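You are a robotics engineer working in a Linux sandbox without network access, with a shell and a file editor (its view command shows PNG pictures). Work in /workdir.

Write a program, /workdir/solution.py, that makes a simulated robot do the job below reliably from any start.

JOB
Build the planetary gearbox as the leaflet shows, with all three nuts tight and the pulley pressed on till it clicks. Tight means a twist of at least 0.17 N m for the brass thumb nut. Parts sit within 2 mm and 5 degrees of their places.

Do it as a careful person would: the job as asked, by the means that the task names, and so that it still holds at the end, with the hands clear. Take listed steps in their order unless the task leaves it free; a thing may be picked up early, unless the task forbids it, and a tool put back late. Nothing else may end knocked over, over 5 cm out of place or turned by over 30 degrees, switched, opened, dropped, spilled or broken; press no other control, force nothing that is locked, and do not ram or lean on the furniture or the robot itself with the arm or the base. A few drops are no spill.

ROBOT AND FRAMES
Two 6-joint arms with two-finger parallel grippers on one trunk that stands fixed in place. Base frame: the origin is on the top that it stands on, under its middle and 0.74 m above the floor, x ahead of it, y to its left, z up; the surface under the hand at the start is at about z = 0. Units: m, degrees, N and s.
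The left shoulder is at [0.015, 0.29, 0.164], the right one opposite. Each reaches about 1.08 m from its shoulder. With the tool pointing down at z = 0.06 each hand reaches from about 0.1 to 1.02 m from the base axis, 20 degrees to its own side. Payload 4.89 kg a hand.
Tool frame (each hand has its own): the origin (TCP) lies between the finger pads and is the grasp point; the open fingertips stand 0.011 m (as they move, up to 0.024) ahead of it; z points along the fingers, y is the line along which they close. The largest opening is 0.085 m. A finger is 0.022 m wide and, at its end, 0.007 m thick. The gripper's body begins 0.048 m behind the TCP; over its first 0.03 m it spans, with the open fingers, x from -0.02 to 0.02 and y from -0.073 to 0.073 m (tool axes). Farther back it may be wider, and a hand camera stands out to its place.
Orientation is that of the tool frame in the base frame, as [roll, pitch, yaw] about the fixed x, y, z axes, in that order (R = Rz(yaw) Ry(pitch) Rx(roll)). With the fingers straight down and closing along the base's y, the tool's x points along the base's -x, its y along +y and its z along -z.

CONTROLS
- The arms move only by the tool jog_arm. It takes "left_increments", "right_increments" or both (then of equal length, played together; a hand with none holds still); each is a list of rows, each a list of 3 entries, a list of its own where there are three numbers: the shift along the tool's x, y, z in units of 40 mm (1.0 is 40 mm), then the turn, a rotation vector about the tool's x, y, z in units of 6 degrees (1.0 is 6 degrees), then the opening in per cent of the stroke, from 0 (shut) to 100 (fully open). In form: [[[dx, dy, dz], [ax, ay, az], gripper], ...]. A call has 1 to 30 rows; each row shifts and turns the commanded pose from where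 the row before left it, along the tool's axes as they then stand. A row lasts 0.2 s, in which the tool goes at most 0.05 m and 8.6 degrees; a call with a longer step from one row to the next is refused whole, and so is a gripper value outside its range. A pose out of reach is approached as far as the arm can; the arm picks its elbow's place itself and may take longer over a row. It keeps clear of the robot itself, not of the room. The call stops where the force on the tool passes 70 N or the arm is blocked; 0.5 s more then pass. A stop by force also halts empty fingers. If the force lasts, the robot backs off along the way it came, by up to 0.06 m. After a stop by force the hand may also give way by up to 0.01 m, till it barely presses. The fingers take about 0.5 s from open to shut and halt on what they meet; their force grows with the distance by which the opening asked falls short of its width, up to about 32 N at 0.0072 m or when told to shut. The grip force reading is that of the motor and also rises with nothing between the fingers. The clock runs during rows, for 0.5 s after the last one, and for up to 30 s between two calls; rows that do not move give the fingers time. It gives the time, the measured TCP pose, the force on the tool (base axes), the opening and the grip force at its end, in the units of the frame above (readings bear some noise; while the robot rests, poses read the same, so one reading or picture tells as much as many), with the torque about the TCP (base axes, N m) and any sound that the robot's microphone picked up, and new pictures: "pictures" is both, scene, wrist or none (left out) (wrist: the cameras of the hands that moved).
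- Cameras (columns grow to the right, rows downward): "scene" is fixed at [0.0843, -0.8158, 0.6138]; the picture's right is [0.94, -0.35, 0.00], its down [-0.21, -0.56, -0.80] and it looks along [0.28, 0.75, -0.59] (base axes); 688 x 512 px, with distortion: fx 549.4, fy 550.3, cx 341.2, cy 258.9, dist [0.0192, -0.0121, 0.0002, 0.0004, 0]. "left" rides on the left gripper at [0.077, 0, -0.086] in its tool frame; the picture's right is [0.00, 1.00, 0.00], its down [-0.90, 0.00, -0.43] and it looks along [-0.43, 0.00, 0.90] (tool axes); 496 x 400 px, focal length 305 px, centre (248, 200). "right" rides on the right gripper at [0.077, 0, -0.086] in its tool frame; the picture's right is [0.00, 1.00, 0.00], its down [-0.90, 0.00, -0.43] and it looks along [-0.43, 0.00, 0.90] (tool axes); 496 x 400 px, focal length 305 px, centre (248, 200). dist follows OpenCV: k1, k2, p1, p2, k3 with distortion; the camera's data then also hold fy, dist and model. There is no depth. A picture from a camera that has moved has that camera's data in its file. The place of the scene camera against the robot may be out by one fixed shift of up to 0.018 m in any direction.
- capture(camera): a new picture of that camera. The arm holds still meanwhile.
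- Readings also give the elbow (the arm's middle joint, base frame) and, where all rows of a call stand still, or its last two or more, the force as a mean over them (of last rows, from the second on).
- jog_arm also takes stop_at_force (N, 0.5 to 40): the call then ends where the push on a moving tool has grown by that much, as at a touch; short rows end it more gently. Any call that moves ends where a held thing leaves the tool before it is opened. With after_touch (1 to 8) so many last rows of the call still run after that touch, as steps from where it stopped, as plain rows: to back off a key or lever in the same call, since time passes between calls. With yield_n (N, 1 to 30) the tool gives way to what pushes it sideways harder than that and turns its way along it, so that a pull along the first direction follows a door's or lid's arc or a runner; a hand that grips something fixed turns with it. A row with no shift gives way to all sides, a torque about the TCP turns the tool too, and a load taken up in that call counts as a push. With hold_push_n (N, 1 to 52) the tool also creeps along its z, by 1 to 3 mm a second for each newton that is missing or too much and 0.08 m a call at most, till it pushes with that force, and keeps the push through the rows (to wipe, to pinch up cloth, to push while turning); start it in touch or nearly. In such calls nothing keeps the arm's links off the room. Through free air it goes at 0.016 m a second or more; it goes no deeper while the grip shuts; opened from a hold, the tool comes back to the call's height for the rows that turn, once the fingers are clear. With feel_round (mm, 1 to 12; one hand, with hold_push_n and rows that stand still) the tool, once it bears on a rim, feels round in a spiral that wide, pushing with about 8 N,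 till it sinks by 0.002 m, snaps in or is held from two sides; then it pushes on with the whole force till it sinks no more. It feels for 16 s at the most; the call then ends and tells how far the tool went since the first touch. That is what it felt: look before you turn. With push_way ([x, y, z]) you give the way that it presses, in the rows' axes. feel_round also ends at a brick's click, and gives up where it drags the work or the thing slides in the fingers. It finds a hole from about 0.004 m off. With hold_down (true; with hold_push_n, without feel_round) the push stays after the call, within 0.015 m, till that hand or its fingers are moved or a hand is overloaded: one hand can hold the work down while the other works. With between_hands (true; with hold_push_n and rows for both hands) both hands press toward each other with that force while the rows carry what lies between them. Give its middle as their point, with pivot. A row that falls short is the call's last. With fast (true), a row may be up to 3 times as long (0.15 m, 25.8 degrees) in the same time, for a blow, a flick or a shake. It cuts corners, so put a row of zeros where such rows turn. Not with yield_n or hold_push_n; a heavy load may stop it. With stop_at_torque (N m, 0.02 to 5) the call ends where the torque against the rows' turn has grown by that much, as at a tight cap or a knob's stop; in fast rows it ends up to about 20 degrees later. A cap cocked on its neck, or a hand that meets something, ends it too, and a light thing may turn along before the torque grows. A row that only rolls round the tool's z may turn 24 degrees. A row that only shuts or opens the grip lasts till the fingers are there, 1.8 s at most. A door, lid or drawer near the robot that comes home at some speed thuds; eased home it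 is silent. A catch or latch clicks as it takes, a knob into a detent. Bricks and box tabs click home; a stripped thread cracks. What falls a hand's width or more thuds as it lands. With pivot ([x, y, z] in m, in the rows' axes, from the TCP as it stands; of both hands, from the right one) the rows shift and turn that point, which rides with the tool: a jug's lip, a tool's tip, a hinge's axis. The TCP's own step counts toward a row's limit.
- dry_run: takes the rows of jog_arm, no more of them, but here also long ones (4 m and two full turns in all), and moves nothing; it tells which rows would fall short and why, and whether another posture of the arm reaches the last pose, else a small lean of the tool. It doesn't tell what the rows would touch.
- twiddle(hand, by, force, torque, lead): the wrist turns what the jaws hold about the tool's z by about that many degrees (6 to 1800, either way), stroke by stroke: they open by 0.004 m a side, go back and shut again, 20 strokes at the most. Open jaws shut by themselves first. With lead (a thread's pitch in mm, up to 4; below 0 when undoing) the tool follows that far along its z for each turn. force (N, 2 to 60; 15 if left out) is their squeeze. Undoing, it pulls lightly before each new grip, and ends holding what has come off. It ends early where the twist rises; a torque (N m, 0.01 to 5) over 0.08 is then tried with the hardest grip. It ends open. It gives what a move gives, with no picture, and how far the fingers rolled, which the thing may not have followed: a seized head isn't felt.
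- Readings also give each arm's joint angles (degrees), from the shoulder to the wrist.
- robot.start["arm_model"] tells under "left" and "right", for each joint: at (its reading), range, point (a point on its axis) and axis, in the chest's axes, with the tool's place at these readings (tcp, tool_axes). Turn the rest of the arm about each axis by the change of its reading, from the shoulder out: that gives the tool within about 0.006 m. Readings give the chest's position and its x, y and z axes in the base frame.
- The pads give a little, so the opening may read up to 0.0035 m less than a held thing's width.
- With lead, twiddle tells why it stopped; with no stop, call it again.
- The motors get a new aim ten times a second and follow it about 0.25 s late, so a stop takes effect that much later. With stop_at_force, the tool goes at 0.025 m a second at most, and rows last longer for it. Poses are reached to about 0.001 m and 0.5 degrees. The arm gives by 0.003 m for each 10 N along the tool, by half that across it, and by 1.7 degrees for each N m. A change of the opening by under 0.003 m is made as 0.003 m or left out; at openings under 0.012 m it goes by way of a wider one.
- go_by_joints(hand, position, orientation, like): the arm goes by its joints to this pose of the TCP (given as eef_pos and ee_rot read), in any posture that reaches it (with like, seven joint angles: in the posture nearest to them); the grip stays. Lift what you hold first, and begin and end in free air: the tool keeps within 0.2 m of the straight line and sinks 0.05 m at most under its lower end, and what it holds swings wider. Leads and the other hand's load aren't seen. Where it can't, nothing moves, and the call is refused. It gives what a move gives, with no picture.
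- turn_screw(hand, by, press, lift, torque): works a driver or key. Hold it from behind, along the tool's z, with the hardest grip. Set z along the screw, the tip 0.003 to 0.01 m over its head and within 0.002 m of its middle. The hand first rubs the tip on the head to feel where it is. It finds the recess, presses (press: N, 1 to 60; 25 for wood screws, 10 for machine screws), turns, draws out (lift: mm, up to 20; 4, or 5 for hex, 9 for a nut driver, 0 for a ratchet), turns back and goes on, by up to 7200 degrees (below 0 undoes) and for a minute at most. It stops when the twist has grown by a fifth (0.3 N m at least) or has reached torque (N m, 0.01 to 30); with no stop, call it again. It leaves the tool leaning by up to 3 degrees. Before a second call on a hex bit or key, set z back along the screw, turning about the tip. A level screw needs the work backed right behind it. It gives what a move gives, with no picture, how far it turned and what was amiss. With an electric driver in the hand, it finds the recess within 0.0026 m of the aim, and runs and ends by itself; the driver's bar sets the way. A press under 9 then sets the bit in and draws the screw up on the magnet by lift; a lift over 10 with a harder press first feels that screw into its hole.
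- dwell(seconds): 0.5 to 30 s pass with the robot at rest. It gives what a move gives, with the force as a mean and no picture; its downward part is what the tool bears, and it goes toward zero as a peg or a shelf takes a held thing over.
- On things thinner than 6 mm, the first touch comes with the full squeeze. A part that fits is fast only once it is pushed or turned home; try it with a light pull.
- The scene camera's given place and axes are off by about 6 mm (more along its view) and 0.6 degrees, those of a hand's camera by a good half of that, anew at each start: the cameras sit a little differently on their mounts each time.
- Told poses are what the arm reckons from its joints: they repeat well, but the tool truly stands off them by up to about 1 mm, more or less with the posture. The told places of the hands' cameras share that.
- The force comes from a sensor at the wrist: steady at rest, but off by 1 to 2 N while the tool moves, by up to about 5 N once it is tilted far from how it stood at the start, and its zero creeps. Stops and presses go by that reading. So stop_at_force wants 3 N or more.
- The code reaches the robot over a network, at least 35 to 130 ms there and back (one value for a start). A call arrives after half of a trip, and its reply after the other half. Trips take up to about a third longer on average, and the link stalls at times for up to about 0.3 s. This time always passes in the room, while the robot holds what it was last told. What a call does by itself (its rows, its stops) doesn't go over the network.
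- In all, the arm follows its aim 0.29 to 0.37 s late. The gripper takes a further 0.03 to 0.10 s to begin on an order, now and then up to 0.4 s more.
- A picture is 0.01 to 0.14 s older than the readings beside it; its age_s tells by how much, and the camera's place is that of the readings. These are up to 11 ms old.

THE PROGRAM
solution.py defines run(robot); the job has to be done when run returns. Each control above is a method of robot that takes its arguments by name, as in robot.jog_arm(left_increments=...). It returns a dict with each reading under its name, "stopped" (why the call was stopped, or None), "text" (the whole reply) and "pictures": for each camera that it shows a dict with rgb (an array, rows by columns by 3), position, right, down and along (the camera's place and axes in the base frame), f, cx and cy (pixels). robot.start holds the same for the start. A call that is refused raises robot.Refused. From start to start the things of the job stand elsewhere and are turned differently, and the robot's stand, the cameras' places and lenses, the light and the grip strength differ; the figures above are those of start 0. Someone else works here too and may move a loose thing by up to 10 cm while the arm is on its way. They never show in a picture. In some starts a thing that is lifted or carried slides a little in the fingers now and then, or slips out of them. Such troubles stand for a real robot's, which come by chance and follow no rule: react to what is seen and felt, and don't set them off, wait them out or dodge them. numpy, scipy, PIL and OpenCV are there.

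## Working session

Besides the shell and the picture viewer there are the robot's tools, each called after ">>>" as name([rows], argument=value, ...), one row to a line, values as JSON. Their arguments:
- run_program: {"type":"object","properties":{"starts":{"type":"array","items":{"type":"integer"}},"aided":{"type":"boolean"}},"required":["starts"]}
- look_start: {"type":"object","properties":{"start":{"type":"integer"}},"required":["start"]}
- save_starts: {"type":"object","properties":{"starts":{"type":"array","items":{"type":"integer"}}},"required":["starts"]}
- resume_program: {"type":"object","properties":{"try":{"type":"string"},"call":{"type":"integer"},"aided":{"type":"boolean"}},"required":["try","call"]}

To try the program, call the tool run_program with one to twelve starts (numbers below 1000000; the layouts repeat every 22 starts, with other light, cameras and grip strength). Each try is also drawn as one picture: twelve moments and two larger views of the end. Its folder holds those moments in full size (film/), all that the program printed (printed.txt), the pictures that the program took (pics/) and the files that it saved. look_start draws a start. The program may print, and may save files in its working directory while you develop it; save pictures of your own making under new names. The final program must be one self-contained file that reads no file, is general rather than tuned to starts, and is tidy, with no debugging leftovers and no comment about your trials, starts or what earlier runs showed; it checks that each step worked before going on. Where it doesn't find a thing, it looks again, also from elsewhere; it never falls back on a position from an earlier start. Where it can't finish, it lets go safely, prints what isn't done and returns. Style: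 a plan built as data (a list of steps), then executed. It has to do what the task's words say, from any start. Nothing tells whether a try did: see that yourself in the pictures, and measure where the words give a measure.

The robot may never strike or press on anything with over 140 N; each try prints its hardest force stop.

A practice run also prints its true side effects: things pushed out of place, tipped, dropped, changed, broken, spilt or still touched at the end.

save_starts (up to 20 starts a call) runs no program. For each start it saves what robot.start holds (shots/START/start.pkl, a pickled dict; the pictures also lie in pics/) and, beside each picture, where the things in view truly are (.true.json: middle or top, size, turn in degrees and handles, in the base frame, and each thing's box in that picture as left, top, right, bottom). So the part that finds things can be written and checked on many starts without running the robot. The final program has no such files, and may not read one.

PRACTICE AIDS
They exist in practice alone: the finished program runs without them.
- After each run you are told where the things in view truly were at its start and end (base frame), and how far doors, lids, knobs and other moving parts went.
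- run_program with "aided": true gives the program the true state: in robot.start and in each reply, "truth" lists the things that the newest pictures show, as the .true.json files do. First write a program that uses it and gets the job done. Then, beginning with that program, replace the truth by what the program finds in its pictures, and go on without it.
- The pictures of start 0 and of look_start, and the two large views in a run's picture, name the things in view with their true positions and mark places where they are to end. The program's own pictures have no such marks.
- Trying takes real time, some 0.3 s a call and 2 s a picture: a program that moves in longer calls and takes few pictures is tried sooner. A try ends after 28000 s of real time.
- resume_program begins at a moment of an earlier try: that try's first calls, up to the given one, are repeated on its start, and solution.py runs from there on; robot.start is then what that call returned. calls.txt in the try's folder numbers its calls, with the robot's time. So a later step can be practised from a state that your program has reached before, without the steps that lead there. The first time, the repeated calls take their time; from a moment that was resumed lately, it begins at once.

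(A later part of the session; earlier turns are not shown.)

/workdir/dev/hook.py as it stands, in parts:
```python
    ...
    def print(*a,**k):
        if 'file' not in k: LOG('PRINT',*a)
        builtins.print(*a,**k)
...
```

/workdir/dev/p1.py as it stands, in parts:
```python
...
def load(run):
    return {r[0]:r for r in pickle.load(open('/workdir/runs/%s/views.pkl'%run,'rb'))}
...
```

```bash
cd /workdir && cat src/p5_table.py
```

```text
# ---------------------------------------------------------------- the work on the table

CRUISE = 125.0
LOOSE_KINDS = ("housing", *NECKS, "shaft rest")
SPOTS = spread((160, 360), step=20) + [310, 0, 0]
FLANGED = ("housing", "ring gear", "cover")

# Rounds of (x, distance to the side, height, yaw, pitch) from which each hand looks the table over.
SURVEYS = (((470, 230, 300, 180, 0), (310, 230, 300, 180, 0), (170, 170, 300, 180, 0), (180, 150, 270, 180, -25)),
           ((520, 400, 300, 150, 0), (330, 400, 240, 100, 0), (440, 110, 290, 180, 0), (300, 110, 230, 200, 0),
            (170, 130, 230, 130, -15)))


def merit(thing):
    return (thing.score + 0.1 * (lean_of(thing.pose) < 5)) * (1 + 0.4 * thing.detail)


class Table:
    """What lies where, and the two arms that look at it and move it."""

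    def __init__(self, robot):
        readings = dict(robot.start)
        self.arms = [Arm(robot, side, readings) for side in ("left", "right")]
        self.fixed = [Thing("stand", np.eye(4))]
        self.loose, self.built = [], []
        self.load, self.width, self.landing = None, 0.0, None
        self.wall = self.kept_free = np.empty((0, 3))
        self.surveys = itertools.cycle(SURVEYS[::-1])

    # ---- moving about

    def obstacles(self, without=None):
        things = self.fixed + self.loose + self.built
        return np.vstack([self.wall] + [thing.skin for thing in things if thing is not without])

    def lifted_clear(self, pose, points, margin):
        """The pose raised till the hand and its load keep the margin from everything."""
        gap = self.arm.gap if self.load else STROKE
        while min(self.arm.clearance(pose, gap, points, self.load)) < margin and pose[2, 3] < 420:
            pose = raised(pose, 8)
        return pose

    def route(self, goal):
        """Poses to the goal over whatever is in the way; a load is carried low and slowly."""
        arm, points = self.arm, self.obstacles()
        step, margin, slope = (20, 15, 1.2) if self.load else (40, 24, 0.7)
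        way = [arm.tool] + arm.sweep(arm.tool, goal, step)
        if self.load:
            way[1:-1] = [at_height(pose, min(way[0][2, 3], goal[2, 3])) for pose in way[1:-1]]
        else:
            way = [at_height(pose, max(pose[2, 3], CRUISE)) for pose in way]
        heights = np.array([self.lifted_clear(pose, points, margin)[2, 3] for pose in way])
        run = np.cumsum([0, *(norm((a - b)[:2, 3]) for a, b in zip(way, way[1:]))])
        heights = (heights - slope * abs(run - run[:, None])).max(1)
        return [at_height(pose, z) for pose, z in zip(way, heights)] + [goal]

    def travel(self, goal, look=False):
        go = self.arm.look if look else self.arm.move
        with self.watching_load():
            return go(*self.route(goal), step=32 if self.load else 49)

    def look_from(self, pose):
        if not self.load:
            self.arm.opening = STROKE
        return self.travel(self.lifted_clear(pose, self.obstacles(), 15), look=True)

    def park(self):
        spot = tool_down(450, self.arm.sign * 600, 300, 180 + self.arm.sign * 40)
        if norm((self.arm.tool - spot)[:3, 3]) > 20:
            self.travel(spot)

    def use(self, arm):
        if arm is not self.arm:
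            self.park()
            self.arm = arm

    # ---- looking

    def take_in(self, view, kinds=LOOSE_KINDS):
        """Brings the list of loose things up to date with a view; gives those found in it."""
        self.loose = [thing for thing in self.loose if not is_gone(thing, view)]
        cut_off = [thing for thing in self.loose if 0 < view.share_shown(thing) < 0.9]
        found = detect(view, kinds, self.fixed + self.built + cut_off)
        for new in found:
            rivals = [old for old in self.loose if old.covers(new.middle) or new.covers(old.middle)]
            if all(merit(new) > merit(old) for old in rivals):
                self.loose = [old for old in self.loose if old not in rivals] + [new]
        LOG("found", [(t.kind, fmt(t.pose), round(t.score, 2)) for t in found])  #D
        return found

    def survey_views(self, stations):
        views = []
        for arm in sorted(self.arms, key=lambda a: a is not self.arm):
            self.use(arm)
            views += [(arm, self.look_from(tool_down(x, arm.sign * y, z, arm.sign * yaw, pitch)))
                      for x, y, z, yaw, pitch in stations]
        return views

    def take_in_all(self, views, kinds=LOOSE_KINDS):
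        """Takes in a survey; what it shows overrules what was known before."""
        self.loose = [replace(thing, score=thing.score / 2, detail=0) if thing.kind in kinds else thing for thing in self.loose]
        for view in views:
            self.take_in(view, kinds)
        self.loose = [thing for thing in self.loose if not any(is_gone(thing, view) for view in views)]

    def look_around(self):
        """The first look: finds the leaflet and the parts, and the true places of the two hand cameras."""
        for self.arm in self.arms:
            self.arm.move(at_height(self.arm.tool, max(300, self.arm.tool[2, 3])))
        self.use(self.arms[0])
        taken = self.survey_views(SURVEYS[0])
        self.fixed[1:] = find_leaflet([view for _, view in taken])
        self.take_in_all([view for _, view in taken], FLANGED)
        for arm in self.arms[::-1]:
            self.use(arm)
            self.calibrate()
        views = [View(view.picture, view.tool, arm.mount, view.gap) for arm, view in taken]
        self.fixed[1:] = find_leaflet(views)
        self.wall = spread((700, 250), (Y, Z), 30) + [self.fixed[-1].skin[:, 0].max() + 10, 0, 250]
        self.loose = []
        self.take_in_all(views)

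    def views_round(self, part):
        """Poses from which the camera sees the part from all sides; near the arm's base they lean away from it."""
        arm = self.arm
        out = part.middle[:2] - arm.base
        for lean in (0, 12, 24, 36):
            top = nudged(frame(*part.middle), turn=lean * np.r_[unit(heading(out) + 90), 0])
            poses = [top @ tool_down(0, 0, z, arm.plane(out) + 180 + turn) @ frame(back)
                     for turn, back, z in ((-100, 0, 85), (-30, -20, 170), (30, -45, 75), (100, 0, 85))]
            if all(map(arm.suits, poses)):
                return poses
        return []

    def calibrate(self):
        """Finds the camera's place on the hand, by looking at one large part from all sides."""
        arm = self.arm
        for _ in range(4):
            parts = [t for t in self.loose if t.kind in FLANGED and t.score > 0.45 and self.views_round(t)]
            if parts:
                part = max(parts, key=lambda thing: (thing.kind == "housing", thing.score))
                mount = find_mount(part, [self.look_from(pose) for pose in self.views_round(part)])
                if mount is not None:
                    arm.mount = mount
                    return
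                self.loose.remove(part)
            self.take_in_all([view for _, view in self.survey_views(next(self.surveys))], FLANGED)
            self.use(arm)
        raise Trouble(f"the {arm.side} hand's camera could not be calibrated")

    def candidate(self, kind):
        """The likeliest loose part of this kind; the table is looked over again if none is known."""
        for _ in range(3):
            known = [thing for thing in self.loose if thing.kind == kind]
            if known:
                return max(known, key=lambda t: min(t.score, 0.45) + 0.15 * (lean_of(t.pose) < 5)
                           + 0.05 * (self.arm.sign * t.middle[1] > 0))
            self.take_in_all([view for _, view in self.survey_views(next(self.surveys))])
        raise Missing(f"no {kind} is to be seen")

    def inspect(self, hold):
        """Measures the part from close by, from the side from which it is to be taken."""
        part, arm = hold.part, self.arm
        station = nudged(hold.tool, part.middle - hold.tool[:3, 3]) @ frame(-25, 0, -85 - part.shape.radius / 2)
        view = self.look_from(station)
        self.loose = [t for t in self.loose if t.kind != part.kind or norm(t.middle - part.middle) > 5]
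        found = [thing for thing in self.take_in(view) if thing.kind == part.kind]
        found += [thing for thing in [refined(part, view)] if thing.score > 0.55]
        near = [thing for thing in found if norm(thing.middle - part.middle) < 30]
        if not near:
            self.look_near(part.middle)
            raise Trouble(f"the {part.kind} is not where it was")
        nearest = max(near, key=lambda thing: thing.score)
        self.loose = [thing for thing in self.loose if norm(thing.middle - nearest.middle) > 8] + [nearest]
        return nearest

    def look_near(self, point):
        """Takes in the surroundings of a point from higher up."""
        self.take_in(self.look_from(self.arm.overlook(point)))

    # ---- taking and setting down

    def best_hold(self, part, *choices):
        """The best hold of the first of the choices, as (holds, arms), that has one; its arm is then in use."""
        points = self.obstacles(part)
        for holds, arms in choices:
            rated = []
            for hold, arm in itertools.product(holds if arms else (), arms):
                for spare in (14, 7):
                    apart = arm.room(hold.tool, hold.width + spare, points)
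                    if apart > 2:
                        cost = (hold.cost - min(apart, 10) - spare / 4 + abs(arm.polar(hold.tool)[3]) / 40
                                + 3 * (arm is not self.arm) - arm.sign * part.middle[1] / 100)
                        rated.append(replace(hold, cost=cost, spare=spare, arm=arm))
                        break
            for hold in sorted(rated, key=lambda h: h.cost)[:20]:
                self.use(hold.arm)
                if hold.arm.reaches(hold.tool):
                    return hold
        raise Trouble(f"the {part.kind} cannot be gripped where it lies")

    def choose_hold(self, part, tip, fitters, arms):
        """The best way for one of the arms to take the part: so that a fitter can fit it, else as a relay."""
        return self.best_hold(part, (fitting_holds(part, tip), [arm for arm in arms if arm in fitters]),
                              (relay_holds(part), arms))

    def pick(self, part, hold):
        arm = self.arm
        back = finger_reach(hold.width) - apply(inv(hold.tool), part.skin)[:, 2].min() + 10
        arm.opening = hold.width + hold.spare
        arm.move(*self.route(hold.tool @ frame(z=-back - 15)), hold.tool @ frame(z=-back), step=40)
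        blocked = arm.jog(hold.tool, step=4.5, stop_at_force=5)["stopped"]
        if not blocked:
            arm.grip(0)
        LOG("grip", round(arm.gap, 1), arm.read("grasp_force"), "err", fmt(inv(hold.tool) @ arm.tool), blocked)  #D
        self.loose.remove(part)
        if blocked or not -3.5 < arm.gap - hold.width < 2:
            self.let_go(hold.width + hold.spare, back + 10)
            self.look_near(part.middle)
            raise Trouble(f"the fingers did not get hold of the {part.kind}")
        arm.clicked = False
        held = inv(arm.tool) @ hold.part.pose
        self.load, self.width = hold.part.at(nudged(held, (inv(hold.tool) @ hold.part.pose - held)[1, 3] * Y)), arm.gap
        self.landing = on_table(part.shape, np.eye(4)) if hold.landing is None else hold.landing

    @contextmanager
    def watching_load(self):
        """If the part has left the fingers in the enclosed moves, looks where it has fallen and raises Trouble."""
        try:
            yield
        finally:
            if self.load and self.arm.gap < self.width - 3.5:
                lost, self.load = self.load.at(self.arm.tool @ self.load.pose), None
                LOG("SLIP", lost.kind, fmt(lost.pose), "gearbox", self.built and (lost.middle - self.built[0].middle).round(), said(self.arm))  #D
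                self.look_near(lost.middle)
                LOG("  lies", truth_of(self.arm, lost))  #D
                raise Trouble(f"the {lost.kind} slipped out of the fingers")

    def let_go(self, opening, retreat):
        self.arm.grip(opening)
        self.load = None
        self.arm.move(self.arm.tool @ frame(z=-retreat), step=20)

    def set_down(self, fitters):
        """Sets the load down on a free spot from which one of the fitters can take it."""
        arm, load, points = self.arm, self.load, self.obstacles()
        away = norm((SPOTS - (arm.tool @ load.pose)[:3, 3])[:, :2], axis=1)
        room = cKDTree(np.vstack([points, self.kept_free])[:, :2]).query(SPOTS[:, :2])[0] - load.shape.radius
        ease = np.minimum(np.max([a.ease(SPOTS) for a in fitters], axis=0), arm.own_side(SPOTS))
        costs = away - 8 * np.minimum(room, 40) + 1e3 * (room < 12) + 1e3 * (ease < 20) + 300 * (away < 35)
        next_holds, rated = righting_holds(load.at(self.landing)), []
        for k, yaw in itertools.product(np.argsort(costs)[:24], range(0, 360, 30)):
            spot = frame(*SPOTS[k], yaw)
            tool = spot @ self.landing @ inv(load.pose)
            apart = arm.room(tool, self.width + 12, points)
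            if apart > 6:
                stuck = all(a.room(spot @ h.tool, h.width + 14, points) < 6 for a in self.arms for h in next_holds)
                twist = abs(arm.polar(tool)[3] - arm.polar(arm.tool)[3])
                rated.append((costs[k] + twist - 5 * apart + 500 * stuck, spot @ self.landing, tool))
        for _, pose, tool in sorted(rated, key=lambda r: r[0])[:20]:
            if arm.reaches(tool):
                self.travel(raised(tool, 16))
                with self.watching_load():
                    arm.jog(raised(tool, -4), step=1.8, stop_at_force=3 + WEIGHTS.get(load.kind, 0))
                LOG("set down", load.kind, fmt(pose), "err", fmt(inv(tool) @ arm.tool))  #D
                self.let_go(self.width + 12, finger_reach(self.width) - load.skin[:, 2].min() + 10)
                self.loose.append(Thing(load.kind, pose, score=1.0))
                return
        raise Trouble(f"there is no free spot for the {load.kind}")

    def take(self, part, tip, fitters):
        """Takes a part; tells whether it is now held so that it can be fitted."""
        part = self.inspect(self.choose_hold(part, tip, fitters, self.arms))
        hold = self.choose_hold(part, tip, fitters, [self.arm])
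        LOG("hold", self.arm.side, fmt(hold.tool), hold.width, hold.spare, "relay" if hold.landing is not None else "direct", "part", fmt(part.pose))  #D
        self.pick(part, hold)
        if hold.landing is not None:
            self.set_down(fitters or self.arms)
        return hold.landing is None

    def lane_for(self, part, goals):
        """Points along the straight way by which the part can slide to one of the goals with the fewest other
        parts in its way, and those parts."""
        rated = []
        for goal in goals:
            lane = np.linspace(part.pose[:3, 3], goal, 20)
            tree, here = cKDTree(lane[:, :2]), part.middle[:2]
            met = [thing for thing in self.fixed + self.loose if thing is not part and (
                tree.query(thing.skin[:, :2])[0] < np.minimum(norm(thing.skin[:, :2] - here, axis=1) - 1, part.shape.radius + 12)).any()]
            if all(thing.kind in NECKS for thing in met):
                rated.append((norm(goal[:2] - here) + 150 * len(met), lane, met))
        if not rated:
            raise Trouble(f"there is no way to a free spot for the {part.kind}")
        return min(rated, key=lambda r: r[0])[1:]

    def tow(self, housing, goals):
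        """Draws the housing, which is too heavy to carry, to one of the goals, or takes one part out of its way."""
        lane, met = self.lane_for(housing, goals)
        LOG("lane", lane[[0, -1]].round().tolist(), [(t.kind, t.middle.round().tolist()) for t in met])  #D
        if met:
            self.kept_free = np.vstack([lifted(disc(housing.shape.radius + 5, point[:2]), 0) for point in lane])
            self.take(met[0], 0, [])
            return
        way = (lane[-1] - lane[0]) / norm(lane[-1] - lane[0])
        housing = self.inspect(self.best_hold(housing, (towing_holds(housing, way), self.arms)))
        self.pick(housing, self.best_hold(housing, (towing_holds(housing, way), [self.arm])))
        arm, pads = self.arm, [0, 0, finger_reach(self.width) - 8]
        self.load, self.kept_free = None, np.empty((0, 3))
        arm.jog(nudged(arm.tool, (lane[-1] + STUD_CIRCLE * way - apply(arm.tool, pads)) * [1, 1, 0]), step=8)
        housing = housing.at(frame(*(apply(arm.tool, pads) - STUD_CIRCLE * way)[:2], 0, yaw_of(housing.pose)))
        self.loose.append(housing)
        self.let_go(self.width + 14, 60)
        self.loose[-1] = relocate(housing, self.look_from(arm.overlook(housing.middle)), 40)
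        LOG("towed", fmt(housing.pose), fmt(self.loose[-1].pose), self.loose[-1].score)  #D
```

```bash
cd /workdir && cat src/p6_build.py; cat dev/hook.py dev/util.py mk.sh
```

```text
# ---------------------------------------------------------------- the plan

@dataclass(frozen=True)
class Step:
    """One part to fit. Heights are above the housing's foot: seat is that of the part's foot when it is home,
    entry that at which it can first meet the gearbox. The fingertips hold it tip above its foot."""
    kind: str
    action: str
    tip: float = 0.0
    seat: float = 0.0
    entry: float = 0.0
    place: tuple = (0.0, 0.0)
    rides_on: str = "housing"


PLAN = [
    Step("housing", "stand"),
    Step("large bearing", "seat", 6.8, 8, 14),
    Step("carrier", "seat", 30.5, 1, 20),
    *[Step("pin", "seat", 14, 24, 30, tuple(hole), "carrier") for hole in PIN_HOLES],
    Step("ring gear", "seat", 3, 30, 69),
    *[Step("planet gear", "seat", 14.5, 30, 54, tuple(hole), "carrier") for hole in PIN_HOLES],
    Step("sun gear", "seat", 27, 30, 43),
    Step("cover", "seat", 19.5, 44, 89),
    *[Step("thumb nut", "screw", 5.5, 62, 69, tuple(stud)) for stud in STUDS],
    Step("small bearing", "seat", 6.0, 66, 89),
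    Step("pulley", "seat", 2.0, 78, 89),
    Step("pulley", "press"),
]
ATTEMPTS = 12
NUT_TORQUES = (0.24, 0.2)
PRESS_FORCES = (20, 32, 45)
HOME_WITHIN = 1.5


class Gearbox(Table):
    """Carries out the steps of the plan."""

    def part(self, kind):
        return next(thing for thing in self.built if thing.kind == kind)

    def all_of(self, *kinds):
        return [thing for thing in self.built if thing.kind in kinds]

    def shift(self, things, moved):
        """Moves things of the gearbox as a fit has moved the first of them."""
        motion = moved.pose @ inv(things[0].pose)
        for thing in things:
            thing.pose = motion @ thing.pose

    def measure(self, view):
        """Brings the gearbox's place, and the turn of its carrier, up to date; tells whether it was found."""
        held = [self.load.at(view.tool @ self.load.pose)] if self.load else []
        top = self.all_of(*FLANGED)[-1]
        others = held + [thing for thing in self.built if thing is not top]
        moved, = fit([search(top, view, spread((5, 5), step=1), (-2, 0, 2), others)], [view], others=others)
        score = edge_score(moved, view, others)
        LOG("gearbox by", top.kind, fmt(inv(top.pose) @ moved.pose), round(score, 2))  #D
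        if score < 0.4:
            return False
        self.shift([top] + others[len(held):], moved)
        if self.all_of("carrier") and not self.all_of("cover"):
            rotor = self.all_of("carrier", "pin", "planet gear")
            others = held + [thing for thing in self.built if thing not in rotor]
            marks = self.all_of("carrier", "pin")
            turns = [rotor[0].pose @ frame(yaw=turn) @ inv(rotor[0].pose) for turn in range(-30, 31, 2)]
            best = max(turns, key=lambda turn: sum(
                edge_score(t.at(turn @ t.pose), view, others) for t in marks) - abs(yaw_of(turn)) / 300)
            moved = fit([t.at(best @ t.pose) for t in marks], [view], (0.5, 0.5, 0, 0, 0, 3), others + rotor[len(marks):])
            self.shift(rotor, moved[0])
            LOG("carrier", fmt(inv(self.built[0].pose) @ rotor[0].pose))  #D
            for planet in self.all_of("planet gear"):
                around = held + [thing for thing in self.built if thing is not planet]
                planet.pose = search(planet, view, spread((1, 1)), np.arange(-12, 12, 1.5), around).pose
        return True

    def seat_of(self, step):
        """The pose in which the part is home; gears are turned so that their teeth mesh."""
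        housing = self.built[0].pose
        place = apply(self.part(step.rides_on).pose, [*step.place, 0])[:2]
        yaw = yaw_of(housing)
        if step.kind == "planet gear":
            bearing = heading(place - housing[:2, 3])
            yaw = bearing - (bearing - yaw_of(self.part("ring gear").pose) - 90) * RING_TEETH / PLANET_TEETH
        if step.kind == "sun gear":
            phases = []
            for planet in self.all_of("planet gear"):
                bearing = heading((planet.pose - housing)[:2, 3])
                facing = yaw_of(planet.pose) - bearing - 180
                phases.append(SUN_TEETH * bearing + 180 - facing * PLANET_TEETH)
            LOG("sun phases", wrap(np.array(phases)).round())  #D
            yaw = heading(unit(np.array(phases)).sum(0)) / SUN_TEETH
        return frame(*place, step.seat, yaw)

    def fitting_pose(self, step):
        """Of the turns at which the part is the same, the seat that leaves the hand most room."""
        arm, seat, points, rated = self.arm, self.seat_of(step), self.obstacles(), []
        for turn in np.arange(0, 360, self.load.shape.period or 10):
            turned = seat @ frame(yaw=turn)
            tool = turned @ inv(self.load.pose)
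            if arm.suits(tool):
                apart, twist = arm.clearance(tool, self.width + 7, points)[0], arm.polar(tool)[3]
                rated.append((min(apart, 6) - abs(twist) / 100 - abs(twist - arm.polar(arm.tool)[3]) / 50, turned))
        if not rated:
            raise Trouble(f"the {step.kind} cannot be fitted the way it is held")
        return max(rated, key=lambda r: r[0])[1]

    def fitters(self, step):
        """The arms that can work at the step's seat."""
        return [arm for arm in self.arms if arm.ease(self.seat_of(step)[:3, 3]) > 5]

    def held_in(self, view):
        """Measures how the part sits in the fingers; tells whether it is still straight and firmly held."""
        tool, expected = view.tool, self.load.at(view.tool @ self.load.pose)
        wide, spin = float(expected.shape.radius > 30), 3 * bool(expected.shape.period)
        across, _, down = tool[:3, :3].T
        pads = tool @ frame(z=finger_reach(self.width) - 4)

        def slid(swing, play):
            swung = expected.at(pads @ frame(pitch=swing) @ inv(pads) @ expected.pose)
            return search(swung, view, spread((play, 5), (across, down)) + 5 * down)

        def score(thing):
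            return edge_score(thing, view)

        best, = fit([search(expected, view, spread((1.5,), [across]))], [view], (1, 1, wide, wide, wide, spin))
        other, = fit([slid(0, 1)], [view], (0.5, 0.5, 1, 1, 1, spin))
        if max(score(best), score(other)) < 0.5:
            other, = fit([max((slid(swing, 3) for swing in range(-45, 46, 3)), key=score)], [view], (1, 1, 1, 2, 2, spin))
        LOG("held", fmt(self.load.pose), "best", fmt(inv(tool) @ best.pose), "other", fmt(inv(tool) @ other.pose), np.round([score(best), score(other)], 2), truth_of(self.arm, expected), expected.middle.round(1))  #D
        if score(other) > max(score(best) + 0.1, 0.42):
            self.load = self.load.at(inv(tool) @ other.pose)
            return norm(other.middle - expected.middle) < 2 and lean_of(other.pose) < 2
        if score(best) > 0.42:
            self.load = self.load.at(inv(tool) @ best.pose)
        return True

    def line_up(self, step):
        """Takes a look from beside the gearbox and brings the part over its seat. Gives the tool's pose for the
        part at home, or None if the part has to be taken anew."""
        arm, radius = self.arm, self.load.shape.radius
        top = max(thing.skin[:, 2].max() for thing in self.built) + 16
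        tool = at_height(self.fitting_pose(step), top) @ inv(self.load.pose)
        over = tool_down(*self.built[0].middle[:2], tool[2, 3], yaw_of(tool))
        stations = [over @ frame(*-min(60 + radius, 82) * unit(a)) for a in ((0,) if radius > 30 else range(-75, 76, 25))]
        view = self.look_from(min(filter(arm.suits, stations), key=lambda s: norm((s - arm.tool)[:2, 3]), default=over))
        if not self.held_in(view):
            return None
        if not self.measure(view):
            self.find_gearbox()
            self.travel(at_height(self.fitting_pose(step), top) @ inv(self.load.pose))
        home = self.fitting_pose(step) @ inv(self.load.pose)
        above = raised(home, step.entry - step.seat + 5)
        with self.watching_load():
            arm.move(*arm.sweep(arm.tool, at_height(home, arm.tool[2, 3]), 26), raised(above, 6), above, step=27)
            arm.settle(above)
        return home

    def find_gearbox(self):
        """Looks for the gearbox from higher up, after it was not where it had been."""
        top = self.all_of(*FLANGED)[-1]
        view = self.look_from(self.arm.overlook(top.middle))
        found = relocate(top, view, 110)
        if found.score > 0.35:
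            self.shift([top] + [thing for thing in self.built if thing is not top], found)
        if not self.measure(view):
            raise Trouble("the gearbox is not to be seen")

    def lower(self, home):
        """Lowers the part till it bears; gives how far the tool then stands above home."""
        arm = self.arm
        with self.watching_load():
            arm.jog(at_height(arm.tool, home[2, 3] - 2.5), step=1.6, rest=2, stop_at_force=5)
        LOG("lowered", fmt(inv(home) @ arm.tool), arm.read("wrist_force"))  #D
        return arm.tool[2, 3] - home[2, 3]

    def rub(self, radius, push):
        """Leads the part round a small circle under a light push, and rocks it about its axis."""
        arm, period = self.arm, self.load.shape.period
        axis, rock = arm.tool @ self.load.pose, period and min(180 / period, period / 3)
        circle = [nudged(axis, [*radius * unit(a), 0], rock * unit(a)[1] * Z) for a in range(0, 450, 45)]
        with self.watching_load():
            arm.jog(*[pose @ inv(self.load.pose) for pose in (*circle, axis)], rest=2, hold_push_n=push)
        LOG("rubbed", radius, fmt(inv(axis) @ arm.tool @ self.load.pose), arm.read("wrist_force"))  #D

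    def work_in(self, home):
        """Lowers the part to its home, and feels for the way in where it catches; tells whether it got there."""
        fruitless, left = 0, self.lower(home)
        while left > HOME_WITHIN and fruitless < 3:
            if fruitless < 2:
                self.rub(*((0.7, 6), (1.4, 10))[fruitless])
            else:
                self.arm.jog(rest=3, hold_push_n=10, feel_round=3)
                LOG("felt", fmt(inv(home) @ self.arm.tool), said(self.arm))  #D
            before, left = left, self.lower(home)
            fruitless = 0 if before - left > HOME_WITHIN else fruitless + 1
        return left <= HOME_WITHIN

    def push_home(self, step, home):
        """Works the part in, with a last firm push if it stops just short."""
        if not self.work_in(home):
            return False
        if self.arm.tool[2, 3] - home[2, 3] > HOME_WITHIN / 2:
            self.rub(0.5, 12)
            self.lower(home)
        return True

    def run_down(self, step, home):
        """Runs the nut down its stud and tightens it; if it binds on the way, takes it off again."""
        arm, torque = self.arm, NUT_TORQUES[0]
        if not self.work_in(raised(home, step.entry - step.seat - 1.2)):
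            return False
        for _ in range(7):
            stopped = self.twiddle(1800, lead=1.0, torque=torque)["stopped"]
            LOG("twiddled", fmt(inv(home) @ arm.tool), said(arm), arm.read("wrist_torque"))  #D
            if stopped and arm.tool[2, 3] - home[2, 3] > 2:
                break
            if stopped and "torque asked for" in stopped:
                return True
            torque = NUT_TORQUES[1] if stopped else torque
            arm.move(at_height(arm.tool, max(home[2, 3], arm.tool[2, 3])))
        for _ in range(4):
            self.twiddle(-1800, lead=-1.0)
            LOG("undone", fmt(inv(home) @ arm.tool), said(arm))  #D
            if arm.gap < self.width + 2:
                break
        arm.grip(0)
        return False

    def twiddle(self, degrees, **options):
        with self.watching_load():
            reply = self.arm.call("twiddle", hand=self.arm.side, by=degrees, force=15, **options)
        self.arm.opening = self.arm.gap
        return reply

    def confirm(self, placed):
        """Looks whether the part sits in its seat; if so, it stays a part of the gearbox."""
        arm, others = self.arm, list(self.built)
        self.built.append(placed)
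        middle, height = self.built[0].middle[:2], max(placed.skin[:, 2].max(), 50) + 75
        inward = heading(middle - placed.middle[:2])
        stations = [tool_down(*middle, height, yaw) @ frame(-25) for yaw in (yaw_of(arm.tool), *inward + np.array([0, 50, -50, 110]))]
        for station in [stations[0], *filter(arm.suits, stations[1:])]:
            view = self.look_from(station)
            self.measure(view)
            seen, = fit([placed], [view], (1, 1, 0.2, 0.5, 0.5, 5 * bool(placed.shape.period)), others)
            LOG("placed", fmt(inv(placed.pose) @ seen.pose), round(edge_score(seen, view, others), 2), truth_of(arm, placed))  #D
            if edge_score(seen, view, others) > 0.42 and norm((seen.middle - placed.middle)[:2]) < 2.2:
                return True
        self.built.pop()
        return False

    def fit_part(self, step, insert):
        """Takes the step's part, inserts it and checks that it is home."""
        if not self.take(self.candidate(step.kind), step.tip, self.fitters(step)):
            return False
        for _ in range(2):
            home = self.line_up(step)
            if home is None:
                break
            placed = self.load.at(home @ self.load.pose)
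            if insert(step, home):
                self.let_go(max(self.width + 7, self.arm.opening), placed.shape.height - step.tip + 10)
                return self.confirm(placed)
            with self.watching_load():
                self.arm.move(at_height(self.arm.tool, home[2, 3] + step.entry - step.seat + 10), step=4)
        return False

    # ---- the actions of the plan: each makes one attempt, and tells whether the step is done

    def stand(self, step):
        """Has the housing stand where a hand can reach all of its seats."""
        def margin(places):
            return np.minimum(np.max([arm.ease(places) for arm in self.arms], axis=0) - 60, places[..., 0] - 160)

        housing = self.candidate(step.kind)
        if margin(housing.middle) < 0:
            self.tow(housing, SPOTS[margin(SPOTS) > 15])
            return False
        self.loose.remove(housing)
        self.built.append(housing)
        return True

    def seat(self, step):
        return self.fit_part(step, self.push_home)

    def screw(self, step):
        return self.fit_part(step, self.run_down)

    def press(self, step):
        """Presses the part on with the shut fingertips, harder each time, till it has clicked."""
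        arm, part = self.arm, self.part(step.kind)
        touch = tool_down(*part.middle[:2], part.skin[:, 2].max() + finger_reach(0), yaw_of(arm.tool))
        arm.grip(0)
        arm.move(at_height(touch, arm.tool[2, 3]), raised(touch, 8))
        arm.jog(raised(touch, -4), step=1.6, rest=2, stop_at_force=5)
        LOG("touched", fmt(inv(touch) @ arm.tool), arm.read("wrist_force"), arm.clicked)  #D
        for force in PRESS_FORCES:
            arm.jog(rest=10, hold_push_n=force)
            LOG("pressed", force, fmt(inv(touch) @ arm.tool), arm.read("wrist_force"), arm.clicked)  #D
            if arm.clicked:
                break
        arm.jog(raised(touch, 60), step=20)
        return arm.clicked

    def put_aside(self):
        """Sets down what the hand holds."""
        if self.load:
            self.set_down([self.arm])

    def carry_out(self, step):
        attempt, trouble = getattr(self, step.action), f"no attempt with the {step.kind} worked"
        for _ in range(ATTEMPTS):
            try:
                self.put_aside()
                if attempt(step):
                    return
            except (Trouble, self.arm.robot.Refused) as error:
                trouble = error
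                print(f"{step.kind}: {error}; trying again")
        raise Missing(trouble)

    def withdraw(self):
        """Sets down what is held and takes the hand away."""
        for action in (self.put_aside, self.park):
            try:
                action()
            except (Trouble, self.arm.robot.Refused) as error:
                print(f"while withdrawing: {error}")


def run(robot):
    gearbox, remaining = Gearbox(robot), list(PLAN)
    gearbox, remaining = HOOK(gearbox, remaining)  #D
    try:
        if not gearbox.loose:  #D
            gearbox.look_around()  #D
        #F gearbox.look_around()
        while remaining:
            SAVE(gearbox, remaining)  #D
            gearbox.carry_out(remaining[0])
            remaining.pop(0)
    except (Trouble, Missing, robot.Refused) as error:
        print(f"Stopped: {error}. Not done: {', '.join(step.kind for step in remaining)}.")
    gearbox.withdraw()
    if not remaining:
        print("The gearbox is built.")

import pickle,sys,time,traceback
RESUME=None; STOP=99; SKIP=()
_G={}; _T0=time.time()
def LOG(*a):
    print('[%d %.0fs %.0fr]'%(_G['robot'].n,_G['rd'].get('time_s',0),time.time()-_T0),*a,file=_G['log'])
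def said(arm): return [l[:150] for l in arm.readings['text'].split('\n') if not l.startswith(('left','right','time','chest','pictures'))]
def truth_of(arm,t):
    c=[q for q in arm.readings.get('truth',[]) if NAMES.get(q['name'],q['name'])==t.kind]
    if c: q=min(c,key=lambda q:norm(np.array(q['centre'][:2])*1000-t.middle[:2])); return q['centre'],q['foot_top_z'],q['yaw'],q['tilt']
def HOOK(g,rem):
    _G.update(robot=g.arm.robot,rd=g.arm.readings,views=[])
    if RESUME:
        S=pickle.load(open(RESUME,'rb')); g.arm.robot.n=S['n']; rem=rem[S['k']:]
        for k in('fixed','loose','built'): setattr(g,k,[Thing(*t) for t in S[k]])
        for a in g.arms: a.mount,a.opening=S[a.side]
        g.arm=g.arms[S['arm']]; g.wall=S.get('wall',g.wall)
    return g,[s for s in rem if PLAN.index(s) not in SKIP]
def SAVE(g,rem):
    k=PLAN.index(rem[0]); LOG('=====',k,rem[0].kind)
    pickle.dump(dict(n=_G['robot'].n,k=k,wall=g.wall,arm=g.arms.index(g.arm),**{a.side:(a.mount,a.opening) for a in g.arms},**{n:[(t.kind,t.pose,t.score,t.detail) for t in getattr(g,n)] for n in('fixed','loose','built')}),open('state%d.pkl'%k,'wb'))
    if k>=STOP: raise Missing('dev stop')
_look=Arm.look
def look(self,*p,**o):
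    v=_look(self,*p,**o); _G['views'].append((_G['robot'].n,self.side,v.rgb,v.tool,v.mount,v.gap,self.readings.get('truth'))); return v
Arm.look=look
_call=Arm.call
def call(self,c,**k):
    r=_call(self,c,**k); x=[l for l in said(self) if 'changed by as much' not in l and 'head pan' not in l and c!='twiddle']
    if x: LOG('   said',x)
    return r
Arm.call=call
_run=run
def run(robot):
    _G['log']=open('log.txt','w',buffering=1); r=Counting(robot)
    if RESUME: r.start=dict(r.start,arm_model=pickle.load(open('/workdir/shots/0/start.pkl','rb'))['arm_model'])
    global print
    import builtins
    def print(*a,**k):
        if 'file' not in k: LOG('PRINT',*a)
        builtins.print(*a,**k)
    try: _run(r)
    except Exception: traceback.print_exc(file=_G['log']); raise
    finally: pickle.dump(_G['views'],open('views.pkl','wb'))
def QUICK():
    PLAN[12:15]=[replace(s,action='seat',seat=67.8,entry=70) for s in PLAN[12:15]]
import pickle,sys
NAMES={'gearbox housing':'housing','planet carrier':'carrier','planet pin':'pin','gearbox cover':'cover','brass thumb nut':'thumb nut','belt pulley':'pulley'}
def truths(tr):
    out=[]
    for t in tr:
        k=NAMES.get(t['name'],t['name']); p=frame(t['centre'][0]*1000,t['centre'][1]*1000,t['foot_top_z'][0]*1000,t['yaw'])
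        if k in('housing','ring gear','cover'): p=p@frame(0,-5.7)
        if k=='carrier': p=p@frame(0,6.7)
        out.append((k,p))
    return out
def fmt(p):
    r,pi,y=Rotation.from_matrix(p[:3,:3]).as_euler('xyz',degrees=True)
    return '(%.2f %.2f %.2f | r%.1f p%.1f y%.1f)'%(*p[:3,3],wrap(r,180),pi,y)
class Counting:
    def __init__(s,r): s.r=r; s.start=r.start; s.Refused=r.Refused; s.n=0; s.log=[]
    def __getattr__(s,k):
        def f(**kw):
            s.n+=1; return getattr(s.r,k)(**kw)
        return f
# sh mk.sh dev "<extra line>"  |  sh mk.sh final
cd /workdir; cat src/p[1-9]_*.py | grep -v '#D$' | sed 's/#F //' > core.py
if [ "$1" = final ]; then cp core.py solution.py; else (cat src/p[1-9]_*.py dev/util.py dev/hook.py; echo "$2") > solution.py; fi
```

```bash
cd /workdir && cat dev/sv.py && grep -n "look\|jog" runs/021_start210/calls.txt | head -5; python3 dev/sv.py 021_start210 5 6 26 28 -s 1.6; ls shots; ls runs | tail -30
```

```text
# python dev/sv.py run n1 n2 ... [-s scale] -> v/sv.png
import pickle,sys,numpy as np,cv2
a=sys.argv[1:]; sc=1.0
if '-s' in a: i=a.index('-s'); sc=float(a[i+1]); del a[i:i+2]
V=pickle.load(open('/workdir/runs/%s/views.pkl'%a[0],'rb')); ns=list(map(int,a[1:]))
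if not ns: print([(v[0],v[1][0]) for v in V]); sys.exit()
ims=[]
for v in V:
    if v[0] in ns:
        im=cv2.resize(v[2][...,::-1].copy(),None,fx=sc,fy=sc,interpolation=cv2.INTER_CUBIC); cv2.putText(im,'%d %s'%(v[0],v[1]),(4,16),0,0.6,(0,0,255),2); ims.append(im)
w=3 if sc<=1 else 2
while len(ims)%w and len(ims)>w: ims.append(ims[0]*0)
cv2.imwrite('/workdir/v/sv.png',np.vstack([np.hstack(ims[i:i+w]) for i in range(0,len(ims),w)]))
1:1 1.0 s jog_arm
2:2 2.3 s jog_arm
3:3 5.5 s jog_arm
4:4 8.1 s jog_arm
5:5 11.0 s jog_arm
0
1
10
11
12
13
14
15
16
17
18
19
2
20
21
22
25
3
4
5
6
7
8
9
016_start8
017_start14
017_start15
017_start16
017_start8
018_start30
018_start52
018_start8
019_start30
019_start8
020_start0
020_start10
020_start11
020_start30
020_start37
020_start4
020_start7
020_start9
021_start199
021_start200
021_start201
021_start203
021_start204
021_start209
021_start210
021_start213
021_start215
021_start216
021_start217
021_start218
```

View /workdir/v/sv.png

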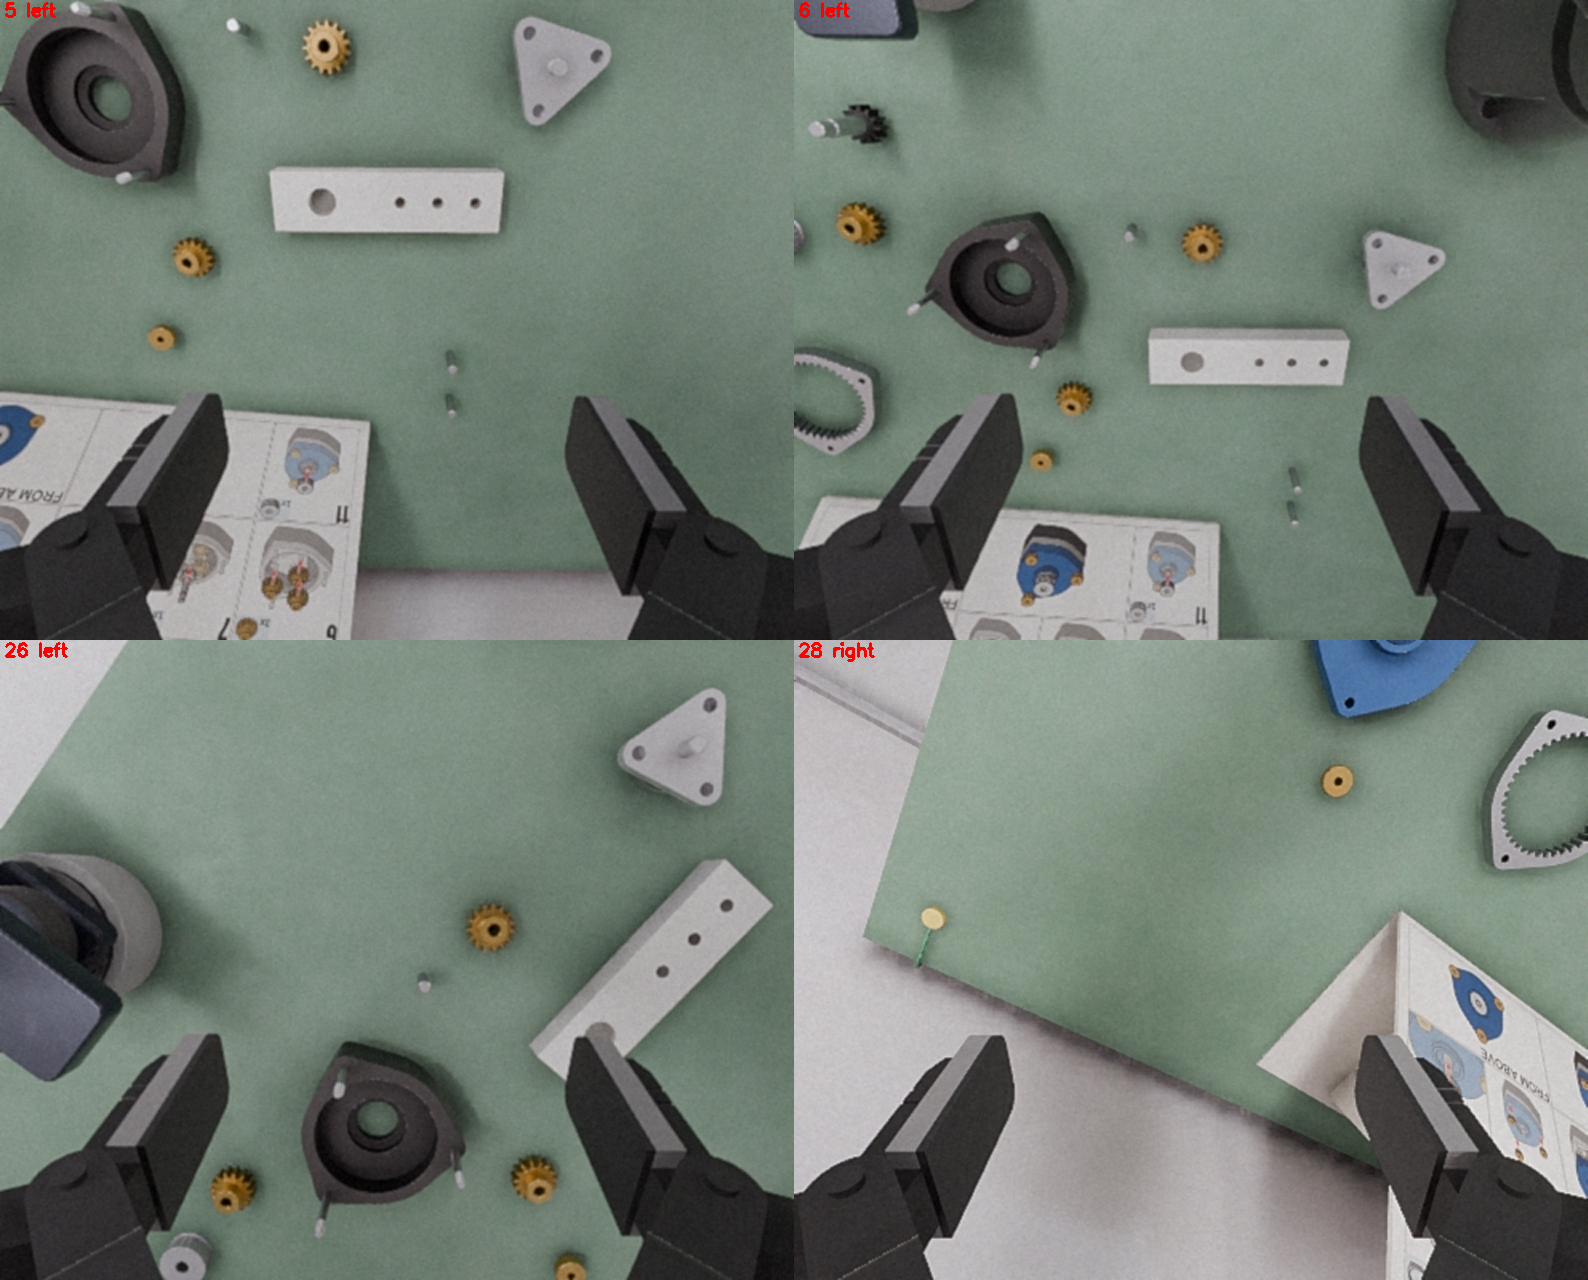

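```bash
cd /workdir && ls shots/12 shots/12/pics; python3 -c "
import json,glob
for f in sorted(glob.glob('shots/12/pics/*.true.json')):
    print(f)
    for t in json.load(open(f)): print('  ',t)
" | cut -c1-260
```

```text
shots/12:
pics
start.pkl

shots/12/pics:
000_left.json
000_left.png
000_left.true.json
000_right.json
000_right.png
000_right.true.json
000_scene.json
000_scene.png
000_scene.true.json
shots/12/pics/000_left.true.json
   time_s
   things
shots/12/pics/000_right.true.json
   time_s
   things
shots/12/pics/000_scene.true.json
   time_s
   things
```

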